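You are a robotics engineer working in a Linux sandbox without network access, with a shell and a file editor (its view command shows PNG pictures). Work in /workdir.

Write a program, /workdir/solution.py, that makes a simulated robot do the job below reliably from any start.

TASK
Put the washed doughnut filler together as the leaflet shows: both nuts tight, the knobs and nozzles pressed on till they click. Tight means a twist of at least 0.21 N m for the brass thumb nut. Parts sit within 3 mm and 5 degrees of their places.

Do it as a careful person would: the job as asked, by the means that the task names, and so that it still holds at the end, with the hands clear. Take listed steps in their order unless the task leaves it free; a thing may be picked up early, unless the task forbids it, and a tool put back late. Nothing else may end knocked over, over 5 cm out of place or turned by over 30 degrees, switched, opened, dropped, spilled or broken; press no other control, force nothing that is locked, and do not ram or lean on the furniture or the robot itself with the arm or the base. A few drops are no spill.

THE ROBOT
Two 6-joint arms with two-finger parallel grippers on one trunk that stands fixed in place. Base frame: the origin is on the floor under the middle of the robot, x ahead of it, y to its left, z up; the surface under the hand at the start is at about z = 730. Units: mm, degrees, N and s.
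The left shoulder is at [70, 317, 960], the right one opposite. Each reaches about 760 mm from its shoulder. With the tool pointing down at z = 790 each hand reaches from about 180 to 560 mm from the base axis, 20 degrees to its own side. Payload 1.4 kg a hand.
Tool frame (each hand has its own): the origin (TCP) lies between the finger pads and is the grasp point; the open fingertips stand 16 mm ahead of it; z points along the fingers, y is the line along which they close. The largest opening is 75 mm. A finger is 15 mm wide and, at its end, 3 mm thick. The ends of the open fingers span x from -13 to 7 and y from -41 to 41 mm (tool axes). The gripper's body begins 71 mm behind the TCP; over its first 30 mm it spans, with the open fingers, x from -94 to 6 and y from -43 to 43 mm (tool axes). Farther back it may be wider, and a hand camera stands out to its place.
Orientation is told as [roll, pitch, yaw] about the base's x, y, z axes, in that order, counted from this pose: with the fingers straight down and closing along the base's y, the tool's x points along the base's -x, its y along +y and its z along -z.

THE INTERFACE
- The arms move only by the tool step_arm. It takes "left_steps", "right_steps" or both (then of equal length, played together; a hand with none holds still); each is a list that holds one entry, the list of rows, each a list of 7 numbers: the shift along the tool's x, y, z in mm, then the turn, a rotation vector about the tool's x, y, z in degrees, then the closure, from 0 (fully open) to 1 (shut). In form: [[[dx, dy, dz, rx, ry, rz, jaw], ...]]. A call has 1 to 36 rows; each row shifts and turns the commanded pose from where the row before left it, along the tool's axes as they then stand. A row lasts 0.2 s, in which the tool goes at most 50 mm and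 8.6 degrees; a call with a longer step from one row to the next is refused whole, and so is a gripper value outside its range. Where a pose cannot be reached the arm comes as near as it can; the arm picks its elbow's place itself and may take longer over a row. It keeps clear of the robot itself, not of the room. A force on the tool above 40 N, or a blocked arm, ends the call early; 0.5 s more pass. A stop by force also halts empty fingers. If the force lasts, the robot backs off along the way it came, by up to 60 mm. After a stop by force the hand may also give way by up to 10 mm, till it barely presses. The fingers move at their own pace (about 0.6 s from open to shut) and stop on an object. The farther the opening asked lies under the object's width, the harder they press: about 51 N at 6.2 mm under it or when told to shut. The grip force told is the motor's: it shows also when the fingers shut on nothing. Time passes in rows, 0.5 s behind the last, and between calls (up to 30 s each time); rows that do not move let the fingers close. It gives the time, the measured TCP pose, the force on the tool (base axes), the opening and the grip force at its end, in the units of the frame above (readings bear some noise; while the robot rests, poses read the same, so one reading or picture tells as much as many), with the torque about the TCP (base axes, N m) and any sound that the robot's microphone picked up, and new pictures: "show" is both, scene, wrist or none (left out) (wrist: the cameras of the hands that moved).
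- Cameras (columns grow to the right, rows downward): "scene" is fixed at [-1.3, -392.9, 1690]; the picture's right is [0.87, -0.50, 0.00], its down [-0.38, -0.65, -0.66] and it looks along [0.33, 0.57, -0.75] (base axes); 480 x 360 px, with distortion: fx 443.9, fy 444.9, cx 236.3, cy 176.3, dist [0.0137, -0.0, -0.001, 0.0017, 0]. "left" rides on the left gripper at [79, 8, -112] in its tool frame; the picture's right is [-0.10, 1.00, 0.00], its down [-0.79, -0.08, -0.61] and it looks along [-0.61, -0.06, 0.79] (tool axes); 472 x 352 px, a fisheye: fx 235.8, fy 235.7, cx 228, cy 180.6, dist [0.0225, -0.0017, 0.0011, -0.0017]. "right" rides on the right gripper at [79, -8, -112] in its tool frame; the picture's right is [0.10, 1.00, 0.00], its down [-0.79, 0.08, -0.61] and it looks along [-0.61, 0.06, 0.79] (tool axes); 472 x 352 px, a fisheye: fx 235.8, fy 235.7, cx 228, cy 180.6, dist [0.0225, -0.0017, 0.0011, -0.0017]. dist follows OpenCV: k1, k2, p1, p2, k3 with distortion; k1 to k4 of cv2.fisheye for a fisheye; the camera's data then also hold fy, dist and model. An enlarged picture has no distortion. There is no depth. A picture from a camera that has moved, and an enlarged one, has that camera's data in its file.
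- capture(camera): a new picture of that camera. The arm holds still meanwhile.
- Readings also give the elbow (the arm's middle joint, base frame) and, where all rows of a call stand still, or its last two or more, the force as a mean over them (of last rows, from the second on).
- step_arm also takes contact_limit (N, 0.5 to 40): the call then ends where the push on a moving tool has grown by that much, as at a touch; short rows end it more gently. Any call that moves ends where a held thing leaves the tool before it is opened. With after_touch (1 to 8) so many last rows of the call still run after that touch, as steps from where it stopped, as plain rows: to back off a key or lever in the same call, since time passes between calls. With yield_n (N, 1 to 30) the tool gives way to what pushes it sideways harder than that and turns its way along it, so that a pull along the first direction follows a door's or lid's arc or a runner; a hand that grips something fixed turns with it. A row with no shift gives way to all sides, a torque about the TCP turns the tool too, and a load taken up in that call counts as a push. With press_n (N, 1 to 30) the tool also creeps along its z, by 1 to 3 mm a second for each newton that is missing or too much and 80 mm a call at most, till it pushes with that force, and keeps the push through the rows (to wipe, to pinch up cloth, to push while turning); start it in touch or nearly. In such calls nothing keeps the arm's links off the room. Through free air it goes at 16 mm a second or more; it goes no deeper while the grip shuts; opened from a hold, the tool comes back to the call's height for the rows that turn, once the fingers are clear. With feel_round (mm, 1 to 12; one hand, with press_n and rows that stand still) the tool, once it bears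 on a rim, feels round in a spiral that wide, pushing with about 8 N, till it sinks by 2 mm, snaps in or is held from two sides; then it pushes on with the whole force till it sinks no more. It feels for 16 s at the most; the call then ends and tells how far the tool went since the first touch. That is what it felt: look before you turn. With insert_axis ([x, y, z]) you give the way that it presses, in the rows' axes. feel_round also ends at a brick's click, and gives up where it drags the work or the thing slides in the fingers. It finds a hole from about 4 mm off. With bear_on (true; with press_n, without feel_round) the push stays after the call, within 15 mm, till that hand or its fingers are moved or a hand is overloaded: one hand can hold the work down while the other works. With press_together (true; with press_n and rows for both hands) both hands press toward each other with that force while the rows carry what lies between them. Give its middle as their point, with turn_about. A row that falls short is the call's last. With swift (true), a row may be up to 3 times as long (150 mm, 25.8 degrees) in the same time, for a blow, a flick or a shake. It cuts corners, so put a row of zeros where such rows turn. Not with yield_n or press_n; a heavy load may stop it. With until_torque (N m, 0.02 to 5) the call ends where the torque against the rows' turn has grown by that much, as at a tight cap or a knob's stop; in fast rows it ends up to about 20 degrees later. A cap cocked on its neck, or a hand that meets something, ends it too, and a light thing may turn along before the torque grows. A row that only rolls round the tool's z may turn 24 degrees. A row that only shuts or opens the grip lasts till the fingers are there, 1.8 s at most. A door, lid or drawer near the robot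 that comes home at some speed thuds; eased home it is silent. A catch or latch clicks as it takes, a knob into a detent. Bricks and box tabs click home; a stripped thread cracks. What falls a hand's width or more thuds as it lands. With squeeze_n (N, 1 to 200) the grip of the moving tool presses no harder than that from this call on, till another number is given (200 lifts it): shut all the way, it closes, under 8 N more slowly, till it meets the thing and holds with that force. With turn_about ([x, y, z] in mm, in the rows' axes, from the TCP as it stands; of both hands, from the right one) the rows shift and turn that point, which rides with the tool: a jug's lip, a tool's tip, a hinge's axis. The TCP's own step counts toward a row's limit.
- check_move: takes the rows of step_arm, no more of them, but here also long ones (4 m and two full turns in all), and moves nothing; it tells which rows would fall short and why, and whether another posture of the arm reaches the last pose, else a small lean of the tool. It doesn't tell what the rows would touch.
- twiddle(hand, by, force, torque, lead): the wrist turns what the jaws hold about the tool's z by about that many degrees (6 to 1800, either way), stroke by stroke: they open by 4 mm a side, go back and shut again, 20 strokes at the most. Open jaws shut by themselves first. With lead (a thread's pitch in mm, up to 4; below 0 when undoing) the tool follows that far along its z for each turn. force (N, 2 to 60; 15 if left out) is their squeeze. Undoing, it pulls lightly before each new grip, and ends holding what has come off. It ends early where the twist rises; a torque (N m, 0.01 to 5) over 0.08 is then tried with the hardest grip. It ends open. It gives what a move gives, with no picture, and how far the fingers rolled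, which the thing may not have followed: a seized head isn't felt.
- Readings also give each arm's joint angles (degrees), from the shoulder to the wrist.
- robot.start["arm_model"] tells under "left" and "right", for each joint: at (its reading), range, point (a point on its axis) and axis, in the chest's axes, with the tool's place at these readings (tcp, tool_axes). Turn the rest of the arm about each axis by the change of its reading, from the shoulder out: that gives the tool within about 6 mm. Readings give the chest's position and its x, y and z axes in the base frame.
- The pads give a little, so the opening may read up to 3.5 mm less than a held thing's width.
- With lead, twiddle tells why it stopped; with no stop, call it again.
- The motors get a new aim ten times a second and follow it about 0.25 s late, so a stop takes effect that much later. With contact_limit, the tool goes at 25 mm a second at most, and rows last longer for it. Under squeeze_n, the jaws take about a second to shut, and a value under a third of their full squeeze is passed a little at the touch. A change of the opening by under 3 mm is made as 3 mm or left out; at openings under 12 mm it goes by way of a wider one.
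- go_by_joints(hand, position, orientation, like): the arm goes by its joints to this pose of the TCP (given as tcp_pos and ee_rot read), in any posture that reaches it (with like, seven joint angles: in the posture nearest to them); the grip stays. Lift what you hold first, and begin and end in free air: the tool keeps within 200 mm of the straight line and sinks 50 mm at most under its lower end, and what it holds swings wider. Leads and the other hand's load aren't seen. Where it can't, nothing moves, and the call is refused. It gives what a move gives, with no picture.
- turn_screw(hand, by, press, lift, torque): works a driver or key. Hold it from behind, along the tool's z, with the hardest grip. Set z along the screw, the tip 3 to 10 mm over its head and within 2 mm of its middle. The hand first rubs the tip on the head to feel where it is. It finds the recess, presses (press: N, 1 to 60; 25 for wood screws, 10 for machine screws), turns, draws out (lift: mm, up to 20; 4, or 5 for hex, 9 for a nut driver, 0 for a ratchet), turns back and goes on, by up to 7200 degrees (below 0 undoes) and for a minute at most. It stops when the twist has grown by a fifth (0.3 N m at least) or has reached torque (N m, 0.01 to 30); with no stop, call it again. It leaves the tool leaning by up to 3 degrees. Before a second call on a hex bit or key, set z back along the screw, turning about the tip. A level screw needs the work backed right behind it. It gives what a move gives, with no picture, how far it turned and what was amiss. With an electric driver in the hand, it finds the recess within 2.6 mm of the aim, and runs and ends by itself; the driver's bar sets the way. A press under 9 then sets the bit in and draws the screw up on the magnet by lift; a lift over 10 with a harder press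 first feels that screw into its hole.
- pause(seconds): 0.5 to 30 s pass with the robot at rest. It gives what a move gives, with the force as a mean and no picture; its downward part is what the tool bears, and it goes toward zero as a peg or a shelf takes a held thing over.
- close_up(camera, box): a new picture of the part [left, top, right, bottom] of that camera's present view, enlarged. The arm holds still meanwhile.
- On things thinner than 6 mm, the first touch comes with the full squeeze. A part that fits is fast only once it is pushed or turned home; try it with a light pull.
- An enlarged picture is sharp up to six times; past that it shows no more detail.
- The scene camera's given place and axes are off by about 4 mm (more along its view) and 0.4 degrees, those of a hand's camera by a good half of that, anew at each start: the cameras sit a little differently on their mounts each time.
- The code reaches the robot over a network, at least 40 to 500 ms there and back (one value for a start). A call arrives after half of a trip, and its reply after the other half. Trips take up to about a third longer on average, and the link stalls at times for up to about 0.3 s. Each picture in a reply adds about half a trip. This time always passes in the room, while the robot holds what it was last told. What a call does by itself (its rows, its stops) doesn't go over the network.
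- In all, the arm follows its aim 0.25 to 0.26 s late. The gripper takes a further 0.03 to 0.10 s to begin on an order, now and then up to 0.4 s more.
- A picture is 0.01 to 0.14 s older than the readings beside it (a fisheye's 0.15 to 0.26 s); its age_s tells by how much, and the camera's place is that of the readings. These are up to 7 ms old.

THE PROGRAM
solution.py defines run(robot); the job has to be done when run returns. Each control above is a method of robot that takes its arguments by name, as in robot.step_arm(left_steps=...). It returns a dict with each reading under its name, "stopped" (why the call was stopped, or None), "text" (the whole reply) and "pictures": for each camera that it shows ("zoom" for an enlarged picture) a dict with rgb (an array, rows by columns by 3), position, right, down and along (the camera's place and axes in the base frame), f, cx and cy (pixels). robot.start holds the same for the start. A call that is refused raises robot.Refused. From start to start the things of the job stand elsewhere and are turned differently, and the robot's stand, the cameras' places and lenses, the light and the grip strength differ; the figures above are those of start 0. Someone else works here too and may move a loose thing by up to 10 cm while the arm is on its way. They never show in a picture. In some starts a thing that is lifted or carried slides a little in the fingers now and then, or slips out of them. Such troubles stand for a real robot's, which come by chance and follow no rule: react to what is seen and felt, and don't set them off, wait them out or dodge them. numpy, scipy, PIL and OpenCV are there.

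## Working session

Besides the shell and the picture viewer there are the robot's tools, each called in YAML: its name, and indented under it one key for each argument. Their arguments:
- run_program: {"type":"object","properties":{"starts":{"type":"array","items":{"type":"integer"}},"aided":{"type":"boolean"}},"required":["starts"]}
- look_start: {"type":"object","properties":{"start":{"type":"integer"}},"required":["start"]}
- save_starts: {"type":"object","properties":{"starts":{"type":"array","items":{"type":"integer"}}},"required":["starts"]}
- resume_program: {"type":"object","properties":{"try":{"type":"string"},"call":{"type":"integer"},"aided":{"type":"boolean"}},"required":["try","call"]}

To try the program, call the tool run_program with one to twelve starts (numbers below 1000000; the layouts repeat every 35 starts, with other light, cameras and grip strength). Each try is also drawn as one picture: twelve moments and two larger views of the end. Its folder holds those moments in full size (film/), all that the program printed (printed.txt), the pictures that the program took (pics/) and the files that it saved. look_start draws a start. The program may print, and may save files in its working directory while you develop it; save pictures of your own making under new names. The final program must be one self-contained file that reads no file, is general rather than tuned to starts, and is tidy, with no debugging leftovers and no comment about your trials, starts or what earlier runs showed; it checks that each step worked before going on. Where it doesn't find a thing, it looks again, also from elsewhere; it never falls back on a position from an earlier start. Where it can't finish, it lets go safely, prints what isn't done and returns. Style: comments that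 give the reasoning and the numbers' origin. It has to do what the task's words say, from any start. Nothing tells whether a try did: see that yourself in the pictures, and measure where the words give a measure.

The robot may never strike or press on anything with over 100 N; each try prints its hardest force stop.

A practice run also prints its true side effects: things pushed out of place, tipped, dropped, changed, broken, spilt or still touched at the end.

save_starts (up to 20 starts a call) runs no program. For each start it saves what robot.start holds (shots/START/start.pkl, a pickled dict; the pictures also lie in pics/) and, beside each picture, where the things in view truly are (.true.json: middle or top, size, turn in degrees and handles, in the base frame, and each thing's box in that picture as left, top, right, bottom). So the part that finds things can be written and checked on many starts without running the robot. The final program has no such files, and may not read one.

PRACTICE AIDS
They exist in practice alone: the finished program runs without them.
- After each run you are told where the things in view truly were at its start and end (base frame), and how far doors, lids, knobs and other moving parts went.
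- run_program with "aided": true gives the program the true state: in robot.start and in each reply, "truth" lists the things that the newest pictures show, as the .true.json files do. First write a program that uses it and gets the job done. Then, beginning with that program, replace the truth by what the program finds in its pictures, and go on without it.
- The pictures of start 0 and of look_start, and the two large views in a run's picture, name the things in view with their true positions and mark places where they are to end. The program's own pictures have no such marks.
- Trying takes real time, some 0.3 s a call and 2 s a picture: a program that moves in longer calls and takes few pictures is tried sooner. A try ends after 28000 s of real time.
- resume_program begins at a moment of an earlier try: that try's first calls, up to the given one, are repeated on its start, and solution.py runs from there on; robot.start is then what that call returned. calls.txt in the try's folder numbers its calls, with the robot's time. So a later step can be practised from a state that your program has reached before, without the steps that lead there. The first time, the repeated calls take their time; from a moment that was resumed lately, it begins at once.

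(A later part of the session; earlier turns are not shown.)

run_program:
  starts: [316,318,319,320,323,324,325,327,328,329,330,332]

```text
start 316: the program ran to its end; ended at 1547 s after 954 calls; force stops 0; side effects: none; picture: runs/051_start316/film.png
truly, at the start (base frame, mm): red valve ball middle [467.0, 643.0, 739.0], turned 25.0 degrees; steel barrel middle [617.0, 417.0, 760.0], turned -18.0 degrees; white piston middle [481.0, 581.0, 796.0], turned -89.0 degrees; red valve ball middle [310.0, 324.0, 739.0], turned -107.0 degrees; steel barrel middle [308.0, 380.0, 747.0], turned -179.0 degrees; white piston middle [482.0, 526.0, 796.0], turned -89.0 degrees; red valve ball middle [586.0, 562.0, 739.0], turned -28.0 degrees; steel barrel middle [553.0, 672.0, 760.0], turned 25.0 degrees; white piston middle [483.0, 471.0, 796.0], turned -89.0 degrees; grey clamp plate middle [388.0, -16.0, 760.0], turned -2.0 degrees; red press bar middle [385.0, -83.0, 760.0], turned -2.0 degrees; black knob middle [316.0, 579.0, 762.0], turned -89.0 degrees; white nozzle middle [298.0, 62.0, 750.0], turned -92.0 degrees; black knob middle [317.0, 524.0, 762.0], turned -89.0 degrees; white nozzle middle [300.0, 117.0, 750.0], turned -92.0 degrees; black knob middle [318.0, 469.0, 762.0], turned -89.0 degrees
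truly, at the end (base frame, mm): steel barrel middle [424.0, 275.0, 827.0], turned -47.0 degrees; white piston middle [425.0, 220.0, 861.0], turned -137.0 degrees; steel barrel middle [426.0, 220.0, 827.0], turned -45.0 degrees; white piston middle [426.0, 330.0, 860.0], turned -165.0 degrees; steel barrel middle [426.0, 330.0, 827.0], turned 10.0 degrees; white piston middle [424.0, 275.0, 860.0], turned -30.0 degrees; grey clamp plate middle [425.0, 275.0, 859.0], turned 90.0 degrees; red press bar middle [425.0, 275.0, 902.0], turned -90.0 degrees; black knob middle [425.0, 220.0, 921.0], turned -60.0 degrees; white nozzle middle [353.0, 275.0, 781.0], turned -90.0 degrees; black knob middle [424.0, 275.0, 921.0], turned -30.0 degrees; white nozzle middle [353.0, 220.0, 780.0], turned -90.0 degrees; black knob middle [426.0, 330.0, 921.0], turned -30.0 degrees; white nozzle middle [353.0, 330.0, 780.0], turned -89.0 degrees; brass thumb nut middle [425.0, 173.0, 873.0], turned 128.0 degrees; brass thumb nut middle [425.0, 377.0, 873.0], turned -153.0 degrees
The filler is put together.

start 318: the program ran to its end; ended at 1228 s after 638 calls; force stops 0; side effects: none; picture: runs/051_start318/film.png
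truly, at the start (base frame, mm): red valve ball middle [385.0, 658.0, 739.0], turned -14.0 degrees; steel barrel middle [282.0, 601.0, 760.0], turned 58.0 degrees; white piston middle [578.0, 582.0, 796.0], turned -87.0 degrees; steel barrel middle [413.0, 385.0, 760.0], turned -10.0 degrees; white piston middle [581.0, 528.0, 796.0], turned -87.0 degrees; red valve ball middle [289.0, 347.0, 739.0], turned 117.0 degrees; steel barrel middle [544.0, 683.0, 760.0], turned -29.0 degrees; white piston middle [584.0, 473.0, 796.0], turned -87.0 degrees; grey clamp plate middle [422.0, -72.0, 760.0], turned -5.0 degrees; red press bar middle [416.0, -140.0, 760.0], turned -5.0 degrees; black knob middle [413.0, 573.0, 763.0], turned -87.0 degrees; white nozzle middle [334.0, 9.0, 750.0], turned -95.0 degrees; black knob middle [416.0, 518.0, 762.0], turned -87.0 degrees; white nozzle middle [339.0, 64.0, 750.0], turned -95.0 degrees; black knob middle [419.0, 463.0, 762.0], turned -87.0 degrees; white nozzle middle [473.0, 53.0, 750.0], turned -95.0 degrees
truly, at the end (base frame, mm): steel barrel middle [474.0, 274.0, 827.0], turned 133.0 degrees; white piston middle [341.0, 183.0, 790.0], turned 30.0 degrees; steel barrel middle [474.0, 330.0, 827.0], turned -55.0 degrees; white piston middle [581.0, 528.0, 796.0], turned -87.0 degrees; steel barrel middle [476.0, 220.0, 827.0], turned -44.0 degrees; white piston middle [584.0, 473.0, 796.0], turned -87.0 degrees; grey clamp plate middle [475.0, 275.0, 859.0], turned -90.0 degrees; red press bar middle [416.0, -140.0, 760.0], turned -5.0 degrees; black knob middle [413.0, 573.0, 763.0], turned -87.0 degrees; white nozzle middle [334.0, 9.0, 750.0], turned -95.0 degrees; black knob middle [416.0, 518.0, 762.0],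 turned -87.0 degrees; white nozzle middle [339.0, 64.0, 750.0], turned -95.0 degrees; black knob middle [419.0, 463.0, 762.0], turned -87.0 degrees; white nozzle middle [473.0, 53.0, 750.0], turned -95.0 degrees; brass thumb nut middle [475.0, 377.0, 880.0], turned 59.0 degrees; brass thumb nut middle [535.0, 130.0, 744.0], turned 5.0 degrees
Stopped because the nut is not where it was. Not done: put on a nut; run a nut down; run a nut down; tighten a nut; tighten a nut; tighten a nut; put on a piston; put on a piston; put on a piston; put on a bar; put on a knob; put on a knob; put on a knob; put on a nozzle; put on a nozzle; put on a nozzle

start 319: the program ran to its end; ended at 1585 s after 1014 calls; force stops 0; side effects: none; picture: runs/051_start319/film.png
truly, at the start (base frame, mm): red valve ball middle [497.0, 622.0, 739.0], turned 110.0 degrees; steel barrel middle [540.0, 481.0, 760.0], turned 145.0 degrees; white piston middle [482.0, 545.0, 796.0], turned -92.0 degrees; red valve ball middle [304.0, 204.0, 739.0], turned 5.0 degrees; steel barrel middle [557.0, 354.0, 760.0], turned 45.0 degrees; white piston middle [481.0, 490.0, 796.0], turned -92.0 degrees; red valve ball middle [324.0, 617.0, 739.0], turned 177.0 degrees; steel barrel middle [232.0, 350.0, 760.0], turned 117.0 degrees; white piston middle [479.0, 435.0, 796.0], turned -92.0 degrees; grey clamp plate middle [372.0, -106.0, 760.0], turned 8.0 degrees; red press bar middle [382.0, -173.0, 760.0], turned 8.0 degrees; black knob middle [317.0, 550.0, 763.0], turned -92.0 degrees; white nozzle middle [269.0, -46.0, 750.0], turned -82.0 degrees; black knob middle [316.0, 495.0, 762.0], turned -92.0 degrees; white nozzle middle [261.0, 8.0, 750.0], turned -82.0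 degrees; black knob middle [314.0, 440.0, 762.0], turned -92.0 degrees
truly, at the end (base frame, mm): steel barrel middle [374.0, 280.0, 827.0], turned 129.0 degrees; white piston middle [374.0, 170.0, 861.0], turned -60.0 degrees; steel barrel middle [374.0, 170.0, 827.0], turned 89.0 degrees; white piston middle [374.0, 280.0, 860.0], turned -76.0 degrees; steel barrel middle [374.0, 224.0, 827.0], turned -167.0 degrees; white piston middle [374.0, 224.0, 861.0], turned -60.0 degrees; grey clamp plate middle [374.0, 225.0, 859.0], turned -90.0 degrees; red press bar middle [374.0, 225.0, 902.0], turned -90.0 degrees; black knob middle [374.0, 224.0, 921.0], turned -60.0 degrees; white nozzle middle [303.0, 280.0, 780.0], turned -90.0 degrees; black knob middle [374.0, 280.0, 921.0], turned -30.0 degrees; white nozzle middle [303.0, 170.0, 780.0], turned -90.0 degrees; black knob middle [374.0, 170.0, 921.0], turned -45.0 degrees; white nozzle middle [303.0, 225.0, 780.0], turned -90.0 degrees; brass thumb nut middle [375.0, 123.0, 873.0], turned 14.0 degrees; brass thumb nut middle [375.0, 327.0, 873.0], turned 148.0 degrees
The filler is put together.

start 320: the program ran to its end; ended at 1827 s after 911 calls; force stops 0; side effects: none; picture: runs/051_start320/film.png
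truly, at the start (base frame, mm): red valve ball middle [272.0, 668.0, 739.0], turned -127.0 degrees; steel barrel middle [541.0, 656.0, 760.0], turned 116.0 degrees; white piston middle [520.0, 585.0, 796.0], turned -90.0 degrees; red valve ball middle [252.0, 505.0, 739.0], turned -47.0 degrees; steel barrel middle [383.0, 429.0, 761.0], turned 65.0 degrees; white piston middle [520.0, 530.0, 796.0], turned -90.0 degrees; red valve ball middle [306.0, 320.0, 739.0], turned 94.0 degrees; steel barrel middle [431.0, 663.0, 760.0], turned -139.0 degrees; white piston middle [520.0, 475.0, 796.0], turned -90.0 degrees; grey clamp plate middle [396.0, -67.0, 760.0], turned -5.0 degrees; red press bar middle [390.0, -134.0, 760.0], turned -5.0 degrees; black knob middle [355.0, 585.0, 763.0], turned -90.0 degrees; white nozzle middle [309.0, 15.0, 750.0], turned -95.0 degrees; black knob middle [355.0, 530.0, 762.0], turned -90.0 degrees; white nozzle middle [314.0, 70.0, 750.0], turned -95.0 degrees; black knob middle [355.0, 475.0, 762.0], turned -90.0 degrees
truly, at the end (base frame, mm): steel barrel middle [424.0, 220.0, 827.0], turned 53.0 degrees; white piston middle [424.0, 220.0, 861.0], turned -30.0 degrees; steel barrel middle [424.0, 330.0, 827.0], turned -18.0 degrees; white piston middle [424.0, 330.0, 860.0], turned -74.0 degrees; steel barrel middle [424.0, 275.0, 827.0], turned -78.0 degrees; white piston middle [424.0, 275.0, 860.0], turned -30.0 degrees; grey clamp plate middle [424.0, 276.0, 859.0], turned 90.0 degrees; red press bar middle [424.0, 276.0, 902.0], turned -90.0 degrees; black knob middle [424.0, 330.0, 921.0], turned -15.0 degrees; white nozzle middle [353.0, 330.0, 780.0], turned -90.0 degrees; black knob middle [424.0, 275.0, 921.0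], turned -60.0 degrees; white nozzle middle [353.0, 220.0, 780.0], turned -89.0 degrees; black knob middle [424.0, 220.0, 921.0], turned -30.0 degrees; white nozzle middle [353.0, 275.0, 780.0], turned -90.0 degrees; brass thumb nut middle [425.0, 173.0, 873.0], turned -155.0 degrees; brass thumb nut middle [425.0, 377.0, 873.0], turned -68.0 degrees
The filler is put together.

start 323: the program ran to its end; ended at 1584 s after 925 calls; force stops 0; side effects: none; picture: runs/051_start323/film.png
truly, at the start (base frame, mm): red valve ball middle [351.0, 617.0, 739.0], turned 5.0 degrees; steel barrel middle [176.0, 563.0, 760.0], turned 98.0 degrees; white piston middle [470.0, 535.0, 796.0], turned -90.0 degrees; red valve ball middle [219.0, 338.0, 739.0], turned 30.0 degrees; steel barrel middle [536.0, 360.0, 760.0], turned -101.0 degrees; white piston middle [470.0, 480.0, 796.0], turned -90.0 degrees; red valve ball middle [181.0, 515.0, 739.0], turned 127.0 degrees; steel barrel middle [287.0, 239.0, 760.0], turned 30.0 degrees; white piston middle [470.0, 425.0, 796.0], turned -90.0 degrees; grey clamp plate middle [341.0, -108.0, 760.0], turned -1.0 degrees; red press bar middle [340.0, -176.0, 760.0], turned -1.0 degrees; black knob middle [305.0, 535.0, 763.0], turned -90.0 degrees; white nozzle middle [249.0, -33.0, 750.0], turned -91.0 degrees; black knob middle [305.0, 480.0, 762.0], turned -90.0 degrees; white nozzle middle [249.0, 22.0, 750.0], turned -91.0 degrees; black knob middle [305.0, 425.0, 762.0], turned -90.0 degrees
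truly, at the end (base frame, mm): steel barrel middle [376.0, 280.0, 827.0], turned 97.0 degrees; white piston middle [374.0, 225.0, 860.0], turned 0.0 degrees; steel barrel middle [374.0, 170.0, 827.0], turned -100.0 degrees; white piston middle [375.0, 280.0, 860.0], turned 0.0 degrees; steel barrel middle [375.0, 225.0, 827.0], turned 30.0 degrees; white piston middle [374.0, 170.0, 861.0], turned 0.0 degrees; grey clamp plate middle [375.0, 225.0, 859.0], turned 90.0 degrees; red press bar middle [375.0, 226.0, 902.0], turned -90.0 degrees; black knob middle [374.0, 225.0, 921.0], turned 165.0 degrees; white nozzle middle [303.0, 170.0, 780.0], turned -89.0 degrees; black knob middle [375.0, 280.0, 921.0], turned -1.0 degrees; white nozzle middle [303.0, 280.0, 780.0], turned -90.0 degrees; black knob middle [374.0, 170.0, 921.0], turned -15.0 degrees; white nozzle middle [303.0, 225.0, 779.0], turned -90.0 degrees; brass thumb nut middle [375.0, 123.0, 873.0], turned 101.0 degrees; brass thumb nut middle [375.0, 327.0, 873.0], turned 150.0 degrees
The filler is put together.

start 324: the program ran to its end; ended at 1907 s after 989 calls; force stops 0; side effects: none; picture: runs/051_start324/film.png
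truly, at the start (base frame, mm): red valve ball middle [348.0, 436.0, 739.0], turned -8.0 degrees; steel barrel middle [336.0, 306.0, 760.0], turned 28.0 degrees; white piston middle [513.0, 598.0, 796.0], turned -86.0 degrees; steel barrel middle [288.0, 371.0, 760.0], turned 170.0 degrees; white piston middle [516.0, 544.0, 796.0], turned -86.0 degrees; red valve ball middle [284.0, 280.0, 739.0], turned -53.0 degrees; steel barrel middle [612.0, 451.0, 760.0], turned -40.0 degrees; white piston middle [520.0, 489.0, 796.0], turned -86.0 degrees; grey clamp plate middle [465.0, -35.0, 760.0], turned -1.0 degrees; red press bar middle [464.0, -103.0, 760.0], turned -1.0 degrees; black knob middle [348.0, 588.0, 763.0], turned -86.0 degrees; white nozzle middle [373.0, 40.0, 750.0], turned -91.0 degrees; black knob middle [352.0, 533.0, 762.0], turned -86.0 degrees; white nozzle middle [374.0, 95.0, 750.0], turned -91.0 degrees; black knob middle [355.0, 478.0, 762.0], turned -86.0 degrees; white nozzle middle [509.0, 93.0, 750.0], turned -91.0 degrees
truly, at the end (base frame, mm): steel barrel middle [424.0, 330.0, 827.0], turned 102.0 degrees; white piston middle [425.0, 220.0, 861.0], turned -119.0 degrees; steel barrel middle [425.0, 275.0, 827.0], turned -114.0 degrees; white piston middle [424.0, 330.0, 860.0], turned 166.0 degrees; steel barrel middle [425.0, 220.0, 827.0], turned -55.0 degrees; white piston middle [424.0, 275.0, 860.0], turned 119.0 degrees; grey clamp plate middle [424.0, 275.0, 859.0], turned -90.0 degrees; red press bar middle [425.0, 276.0, 902.0], turned -89.0 degrees; black knob middle [425.0, 220.0, 921.0], turned 105.0 degrees; white nozzle middle [353.0, 275.0, 780.0], turned -90.0 degrees; black knob middle [424.0, 330.0, 921.0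], turned -45.0 degrees; white nozzle middle [353.0, 220.0, 781.0], turned -90.0 degrees; black knob middle [424.0, 275.0, 921.0], turned 150.0 degrees; white nozzle middle [353.0, 330.0, 780.0], turned -90.0 degrees; brass thumb nut middle [425.0, 377.0, 873.0], turned -26.0 degrees; brass thumb nut middle [425.0, 173.0, 873.0], turned 30.0 degrees
The filler is put together.

start 325: the program ran to its end; ended at 1563 s after 934 calls; force stops 0; side effects: none; picture: runs/051_start325/film.png
truly, at the start (base frame, mm): red valve ball middle [358.0, 683.0, 739.0], turned -47.0 degrees; steel barrel middle [424.0, 411.0, 766.0], turned 70.0 degrees; white piston middle [425.0, 566.0, 796.0], turned -94.0 degrees; red valve ball middle [259.0, 257.0, 739.0], turned -178.0 degrees; steel barrel middle [483.0, 443.0, 760.0], turned -24.0 degrees; white piston middle [422.0, 511.0, 796.0], turned -94.0 degrees; red valve ball middle [557.0, 521.0, 739.0], turned 160.0 degrees; steel barrel middle [270.0, 168.0, 760.0], turned 123.0 degrees; white piston middle [418.0, 456.0, 796.0], turned -94.0 degrees; grey clamp plate middle [323.0, -38.0, 760.0], turned -5.0 degrees; red press bar middle [317.0, -106.0, 760.0], turned -5.0 degrees; black knob middle [261.0, 577.0, 763.0], turned -94.0 degrees; white nozzle middle [236.0, 44.0, 750.0], turned -95.0 degrees; black knob middle [257.0, 522.0, 762.0], turned -94.0 degrees; white nozzle middle [241.0, 99.0, 750.0], turned -95.0 degrees; black knob middle [253.0, 467.0, 762.0], turned -94.0 degrees
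truly, at the end (base frame, mm): steel barrel middle [375.0, 220.0, 827.0], turned -27.0 degrees; white piston middle [374.0, 330.0, 860.0], turned -105.0 degrees; steel barrel middle [374.0, 330.0, 827.0], turned -23.0 degrees; white piston middle [375.0, 220.0, 861.0], turned -30.0 degrees; steel barrel middle [374.0, 275.0, 827.0], turned -164.0 degrees; white piston middle [374.0, 276.0, 860.0], turned -2.0 degrees; grey clamp plate middle [375.0, 275.0, 859.0], turned 90.0 degrees; red press bar middle [375.0, 275.0, 902.0], turned 90.0 degrees; black knob middle [375.0, 220.0, 921.0], turned 60.0 degrees; white nozzle middle [303.0, 330.0, 780.0], turned -90.0 degrees; black knob middle [374.0, 276.0, 921.0], turned -105.0 degrees; white nozzle middle [303.0, 220.0, 780.0], turned -90.0 degrees; black knob middle [374.0, 330.0, 921.0], turned 165.0 degrees; white nozzle middle [303.0, 275.0, 780.0], turned -90.0 degrees; brass thumb nut middle [375.0, 173.0, 873.0], turned 59.0 degrees; brass thumb nut middle [375.0, 377.0, 873.0], turned -156.0 degrees
The filler is put together.

start 327: the program ran to its end; ended at 1384 s after 863 calls; force stops 0; side effects: none; picture: runs/051_start327/film.png
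truly, at the start (base frame, mm): red valve ball middle [519.0, 427.0, 739.0], turned -169.0 degrees; steel barrel middle [367.0, 662.0, 760.0], turned -32.0 degrees; white piston middle [470.0, 611.0, 796.0], turned -87.0 degrees; red valve ball middle [265.0, 383.0, 739.0], turned 82.0 degrees; steel barrel middle [323.0, 442.0, 760.0], turned 84.0 degrees; white piston middle [473.0, 556.0, 796.0], turned -87.0 degrees; red valve ball middle [563.0, 634.0, 739.0], turned 114.0 degrees; steel barrel middle [386.0, 496.0, 776.0], turned -87.0 degrees; white piston middle [476.0, 501.0, 796.0], turned -87.0 degrees; grey clamp plate middle [484.0, -58.0, 760.0], turned 7.0 degrees; red press bar middle [492.0, -125.0, 760.0], turned 7.0 degrees; black knob middle [306.0, 602.0, 763.0], turned -87.0 degrees; white nozzle middle [382.0, 4.0, 750.0], turned -83.0 degrees; black knob middle [309.0, 547.0, 762.0], turned -87.0 degrees; white nozzle middle [375.0, 59.0, 750.0], turned -83.0 degrees; black knob middle [312.0, 492.0, 762.0], turned -87.0 degrees
truly, at the end (base frame, mm): steel barrel middle [424.0, 220.0, 827.0], turned -137.0 degrees; white piston middle [424.0, 220.0, 861.0], turned -30.0 degrees; steel barrel middle [424.0, 274.0, 827.0], turned 160.0 degrees; white piston middle [424.0, 330.0, 860.0], turned -16.0 degrees; steel barrel middle [424.0, 330.0, 827.0], turned -87.0 degrees; white piston middle [424.0, 275.0, 860.0], turned 15.0 degrees; grey clamp plate middle [424.0, 275.0, 859.0], turned -90.0 degrees; red press bar middle [424.0, 275.0, 902.0], turned -90.0 degrees; black knob middle [424.0, 220.0, 921.0], turned -75.0 degrees; white nozzle middle [353.0, 330.0, 780.0], turned -90.0 degrees; black knob middle [424.0, 330.0, 921.0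], turned -15.0 degrees; white nozzle middle [353.0, 275.0, 780.0], turned -90.0 degrees; black knob middle [424.0, 275.0, 921.0], turned -60.0 degrees; white nozzle middle [353.0, 220.0, 780.0], turned -90.0 degrees; brass thumb nut middle [425.0, 377.0, 873.0], turned -44.0 degrees; brass thumb nut middle [425.0, 173.0, 873.0], turned -117.0 degrees
The filler is put together.

start 328: the program ran to its end; ended at 1632 s after 949 calls; force stops 0; side effects: none; picture: runs/051_start328/film.png
truly, at the start (base frame, mm): red valve ball middle [577.0, 500.0, 739.0], turned -162.0 degrees; steel barrel middle [437.0, 427.0, 760.0], turned -29.0 degrees; white piston middle [520.0, 585.0, 796.0], turned -90.0 degrees; red valve ball middle [258.0, 352.0, 739.0], turned 122.0 degrees; steel barrel middle [516.0, 651.0, 760.0], turned -159.0 degrees; white piston middle [520.0, 530.0, 796.0], turned -90.0 degrees; steel barrel middle [273.0, 415.0, 760.0], turned 79.0 degrees; white piston middle [520.0, 475.0, 796.0], turned -90.0 degrees; grey clamp plate middle [402.0, -13.0, 760.0], turned 0.0 degrees; red press bar middle [402.0, -81.0, 760.0], turned 0.0 degrees; black knob middle [355.0, 585.0, 763.0], turned -90.0 degrees; white nozzle middle [308.0, 61.0, 750.0], turned -90.0 degrees; black knob middle [355.0, 530.0, 762.0], turned -90.0 degrees; white nozzle middle [308.0, 116.0, 750.0], turned -90.0 degrees; black knob middle [355.0, 475.0, 762.0], turned -90.0 degrees; white nozzle middle [443.0, 116.0, 750.0], turned -90.0 degrees
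truly, at the end (base frame, mm): steel barrel middle [426.0, 330.0, 827.0], turned -138.0 degrees; white piston middle [424.0, 221.0, 861.0], turned -135.0 degrees; steel barrel middle [424.0, 220.0, 827.0], turned -160.0 degrees; white piston middle [425.0, 330.0, 860.0], turned -120.0 degrees; steel barrel middle [424.0, 275.0, 827.0], turned 156.0 degrees; white piston middle [425.0, 275.0, 860.0], turned 166.0 degrees; grey clamp plate middle [425.0, 275.0, 859.0], turned 90.0 degrees; red press bar middle [425.0, 275.0, 902.0], turned -91.0 degrees; black knob middle [425.0, 275.0, 921.0], turned -61.0 degrees; white nozzle middle [353.0, 275.0, 780.0], turned -90.0 degrees; black knob middle [425.0, 330.0, 921.0], turned -45.0 degrees; white nozzle middle [353.0, 220.0, 780.0], turned -90.0 degrees; black knob middle [424.0, 221.0, 921.0], turned 166.0 degrees; white nozzle middle [353.0, 330.0, 781.0], turned -91.0 degrees; brass thumb nut middle [425.0, 173.0, 873.0], turned -85.0 degrees; brass thumb nut middle [425.0, 377.0, 873.0], turned 117.0 degrees
The filler is put together.

start 329: the program ran to its end; ended at 2473 s after 979 calls; force stops 0; side effects: none; picture: runs/051_start329/film.png
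truly, at the start (base frame, mm): red valve ball middle [616.0, 538.0, 739.0], turned 84.0 degrees; steel barrel middle [599.0, 419.0, 760.0], turned 7.0 degrees; white piston middle [512.0, 581.0, 796.0], turned -88.0 degrees; red valve ball middle [233.0, 565.0, 739.0], turned 36.0 degrees; steel barrel middle [355.0, 408.0, 760.0], turned -143.0 degrees; white piston middle [514.0, 527.0, 796.0], turned -88.0 degrees; red valve ball middle [229.0, 278.0, 739.0], turned 151.0 degrees; steel barrel middle [476.0, 666.0, 760.0], turned 34.0 degrees; white piston middle [515.0, 472.0, 796.0], turned -88.0 degrees; grey clamp plate middle [394.0, -77.0, 760.0], turned -1.0 degrees; red press bar middle [392.0, -145.0, 760.0], turned -1.0 degrees; black knob middle [347.0, 577.0, 763.0], turned -88.0 degrees; white nozzle middle [302.0, -1.0, 750.0], turned -91.0 degrees; black knob middle [349.0, 522.0, 762.0], turned -88.0 degrees; white nozzle middle [303.0, 54.0, 750.0], turned -91.0 degrees; black knob middle [350.0, 467.0, 762.0], turned -88.0 degrees
truly, at the end (base frame, mm): steel barrel middle [425.0, 330.0, 827.0], turned -37.0 degrees; white piston middle [513.0, 526.0, 796.0], turned -89.0 degrees; steel barrel middle [424.0, 275.0, 827.0], turned 127.0 degrees; white piston middle [295.0, 305.0, 790.0], turned -150.0 degrees; steel barrel middle [424.0, 220.0, 827.0], turned 34.0 degrees; white piston middle [296.0, 170.0, 790.0], turned 76.0 degrees; grey clamp plate middle [424.0, 275.0, 859.0], turned 90.0 degrees; red press bar middle [392.0, -145.0, 760.0], turned -1.0 degrees; black knob middle [347.0, 577.0, 763.0], turned -88.0 degrees; white nozzle middle [302.0, -1.0, 750.0], turned -91.0 degrees; black knob middle [349.0, 522.0, 762.0],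 turned -88.0 degrees; white nozzle middle [303.0, 54.0, 750.0], turned -91.0 degrees; black knob middle [350.0, 467.0, 762.0], turned -88.0 degrees; white nozzle middle [438.0, 51.0, 750.0], turned -91.0 degrees; brass thumb nut middle [425.0, 377.0, 880.0], turned -161.0 degrees; brass thumb nut middle [564.0, 420.0, 738.0], turned 119.0 degrees
Stopped because the nut lies where it cannot be got at. Not done: put on a nut; run a nut down; run a nut down; tighten a nut; tighten a nut; tighten a nut; put on a piston; put on a piston; put on a piston; put on a bar; put on a knob; put on a knob; put on a knob; put on a nozzle; put on a nozzle; put on a nozzle

start 330: the program ran to its end; ended at 1745 s after 954 calls; force stops 0; side effects: none; picture: runs/051_start330/film.png
truly, at the start (base frame, mm): red valve ball middle [292.0, 638.0, 739.0], turned -7.0 degrees; steel barrel middle [237.0, 619.0, 760.0], turned 17.0 degrees; white piston middle [520.0, 585.0, 796.0], turned -90.0 degrees; red valve ball middle [603.0, 408.0, 739.0], turned 38.0 degrees; steel barrel middle [593.0, 335.0, 760.0], turned 71.0 degrees; white piston middle [520.0, 530.0, 796.0], turned -90.0 degrees; red valve ball middle [271.0, 245.0, 739.0], turned -170.0 degrees; steel barrel middle [279.0, 307.0, 760.0], turned -15.0 degrees; white piston middle [520.0, 475.0, 796.0], turned -90.0 degrees; grey clamp plate middle [417.0, -73.0, 760.0], turned 0.0 degrees; red press bar middle [417.0, -141.0, 760.0], turned 0.0 degrees; black knob middle [355.0, 585.0, 763.0], turned -90.0 degrees; white nozzle middle [324.0, 1.0, 750.0], turned -90.0 degrees; black knob middle [355.0, 530.0, 762.0], turned -90.0 degrees; white nozzle middle [324.0, 56.0, 750.0], turned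 -90.0 degrees; black knob middle [355.0, 475.0, 762.0], turned -90.0 degrees
truly, at the end (base frame, mm): steel barrel middle [424.0, 330.0, 827.0], turned -159.0 degrees; white piston middle [424.0, 220.0, 861.0], turned -165.0 degrees; steel barrel middle [424.0, 220.0, 827.0], turned 148.0 degrees; white piston middle [425.0, 330.0, 860.0], turned 165.0 degrees; steel barrel middle [424.0, 275.0, 827.0], turned -8.0 degrees; white piston middle [424.0, 275.0, 860.0], turned 90.0 degrees; grey clamp plate middle [424.0, 275.0, 859.0], turned -90.0 degrees; red press bar middle [424.0, 275.0, 902.0], turned -90.0 degrees; black knob middle [424.0, 220.0, 921.0], turned 60.0 degrees; white nozzle middle [353.0, 330.0, 780.0], turned -90.0 degrees; black knob middle [425.0, 330.0, 921.0], turned 60.0 degrees; white nozzle middle [353.0, 220.0, 781.0], turned -89.0 degrees; black knob middle [424.0, 275.0, 921.0], turned -59.0 degrees; white nozzle middle [353.0, 275.0, 780.0], turned -90.0 degrees; brass thumb nut middle [425.0, 377.0, 873.0], turned -122.0 degrees; brass thumb nut middle [425.0, 173.0, 873.0], turned 54.0 degrees
The filler is put together.

start 332: the program ran to its end; ended at 1532 s after 941 calls; force stops 0; side effects: none; picture: runs/051_start332/film.png
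truly, at the start (base frame, mm): red valve ball middle [240.0, 404.0, 739.0], turned -149.0 degrees; steel barrel middle [224.0, 654.0, 760.0], turned -50.0 degrees; white piston middle [520.0, 585.0, 796.0], turned -90.0 degrees; red valve ball middle [588.0, 529.0, 739.0], turned -158.0 degrees; steel barrel middle [611.0, 317.0, 760.0], turned 156.0 degrees; white piston middle [520.0, 530.0, 796.0], turned -90.0 degrees; red valve ball middle [392.0, 685.0, 739.0], turned 122.0 degrees; steel barrel middle [233.0, 548.0, 760.0], turned 90.0 degrees; white piston middle [520.0, 475.0, 796.0], turned -90.0 degrees; grey clamp plate middle [482.0, -56.0, 760.0], turned 4.0 degrees; red press bar middle [486.0, -123.0, 760.0], turned 4.0 degrees; black knob middle [355.0, 585.0, 763.0], turned -90.0 degrees; white nozzle middle [384.0, 12.0, 750.0], turned -86.0 degrees; black knob middle [355.0, 530.0, 762.0], turned -90.0 degrees; white nozzle middle [380.0, 67.0, 750.0], turned -86.0 degrees; black knob middle [355.0, 475.0, 762.0], turned -90.0 degrees
truly, at the end (base frame, mm): steel barrel middle [424.0, 330.0, 827.0], turned -49.0 degrees; white piston middle [425.0, 220.0, 861.0], turned -120.0 degrees; steel barrel middle [425.0, 220.0, 827.0], turned -120.0 degrees; white piston middle [424.0, 330.0, 860.0], turned -75.0 degrees; steel barrel middle [424.0, 275.0, 827.0], turned 90.0 degrees; white piston middle [424.0, 275.0, 860.0], turned -105.0 degrees; grey clamp plate middle [425.0, 275.0, 859.0], turned -90.0 degrees; red press bar middle [425.0, 275.0, 902.0], turned -90.0 degrees; black knob middle [425.0, 220.0, 921.0], turned -75.0 degrees; white nozzle middle [353.0, 275.0, 780.0], turned -90.0 degrees; black knob middle [424.0, 330.0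, 921.0], turned -45.0 degrees; white nozzle middle [353.0, 220.0, 780.0], turned -90.0 degrees; black knob middle [424.0, 275.0, 921.0], turned -60.0 degrees; white nozzle middle [353.0, 330.0, 780.0], turned -90.0 degrees; brass thumb nut middle [425.0, 173.0, 873.0], turned -48.0 degrees; brass thumb nut middle [425.0, 377.0, 873.0], turned -160.0 degrees
The filler is put together.
```

```bash
cd /workdir; cp solution.py tmp/solution_051.py; ls runs/051_start318 runs/051_start318/pics | head -20; ls runs/051_start318/pics | wc -l; sed -n 300,312p runs/051_start318/calls.txt | cut -c1-200
```

```text
runs/051_start318:
calls.txt
film
film.png
pics
printed.txt
solution.py

runs/051_start318/pics:
000_left.json
000_left.png
000_right.json
000_right.png
000_scene.json
000_scene.png
006_left.json
006_left.png
008_left.json
008_left.png
011_left.json
614
300 522.9 s step_arm
301 525.1 s step_arm
302 529.2 s step_arm
303 529.3 s capture
304 529.6 s close_up
305 529.8 s close_up
306 531.6 s step_arm
307 538.8 s step_arm
308 538.9 s capture
309 539.2 s close_up
310 543.8 s step_arm
311 543.9 s capture
312 544.1 s close_up
```

View /workdir/runs/051_start318/film.png

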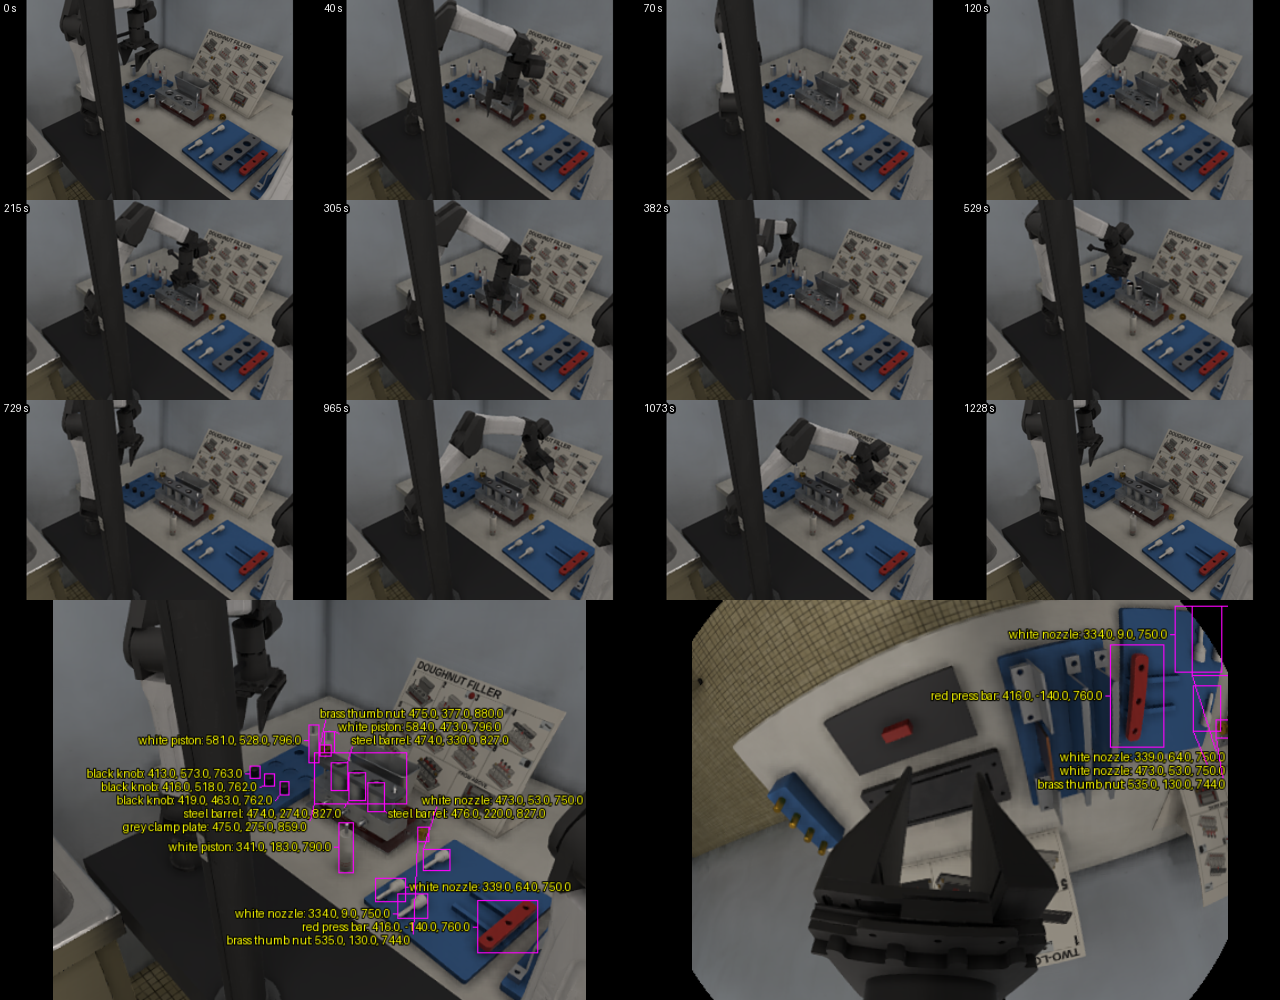

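```bash
cd /workdir; ls; wc -l src/*.py; diff -rq src tmp/src_051; cmp solution.py tmp/solution_051.py; cat tmp/sol_dev.py; cat lg; ls runs | tail -15
```

```text
dev
lg
pics
runs
shots
solution.py
src
src_old1
start0
tmp
tools.py
    99 src/a_math.py
   149 src/b_shape.py
   194 src/c_parts.py
   147 src/d_view.py
   174 src/e_scene.py
   408 src/f_arm.py
   250 src/g_search.py
    68 src/h_grasp.py
   285 src/i_bench.py
   244 src/j_hands.py
   403 src/k_job.py
  2421 total
import sys; sys.path.insert(0,'/workdir/dev')
import harness as H
from harness import *
def body(job):
    try:
        for i,(name,seat,action) in enumerate(list(job.steps())[1:]):
            if i<getattr(job,'done',0): continue
            log('STEP',i,name); job.persist(seat,action); job.done=i+1
            checkpoint(job,'s%02d'%i)
        log('ALL DONE'); print('all done')
    finally:
        job.withdraw()
def run(robot): H.run(robot,body)
#!/bin/bash
# lg RUN START [from to] : the log without the routine lines
grep -v -e go_by -e settle -e '  look' -e ' travel ' -e 'stops so far: [0-9]* F' -e CHECKP runs/$(printf %03d $((10#$1)))_start${2:-*}/dev.log | awk -v a=${3:-0} -v b=${4:-99999} '$1>=a && $1<=b {$2="";$3="";$4="";print}' | sed -e 's/|x [-0-9.,]*)/)/g' -e 's/  */ /g' -e 's/\([0-9]\)\.[0-9]\([,|]\)/\1\2/g' -e 's/-0\.00/0/g' -e 's/0\.00/0/g'| cut -c1-${W:-130}
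050_start231
050_start33
050_start34
051_start316
051_start318
051_start319
051_start320
051_start323
051_start324
051_start325
051_start327
051_start328
051_start329
051_start330
051_start332
```

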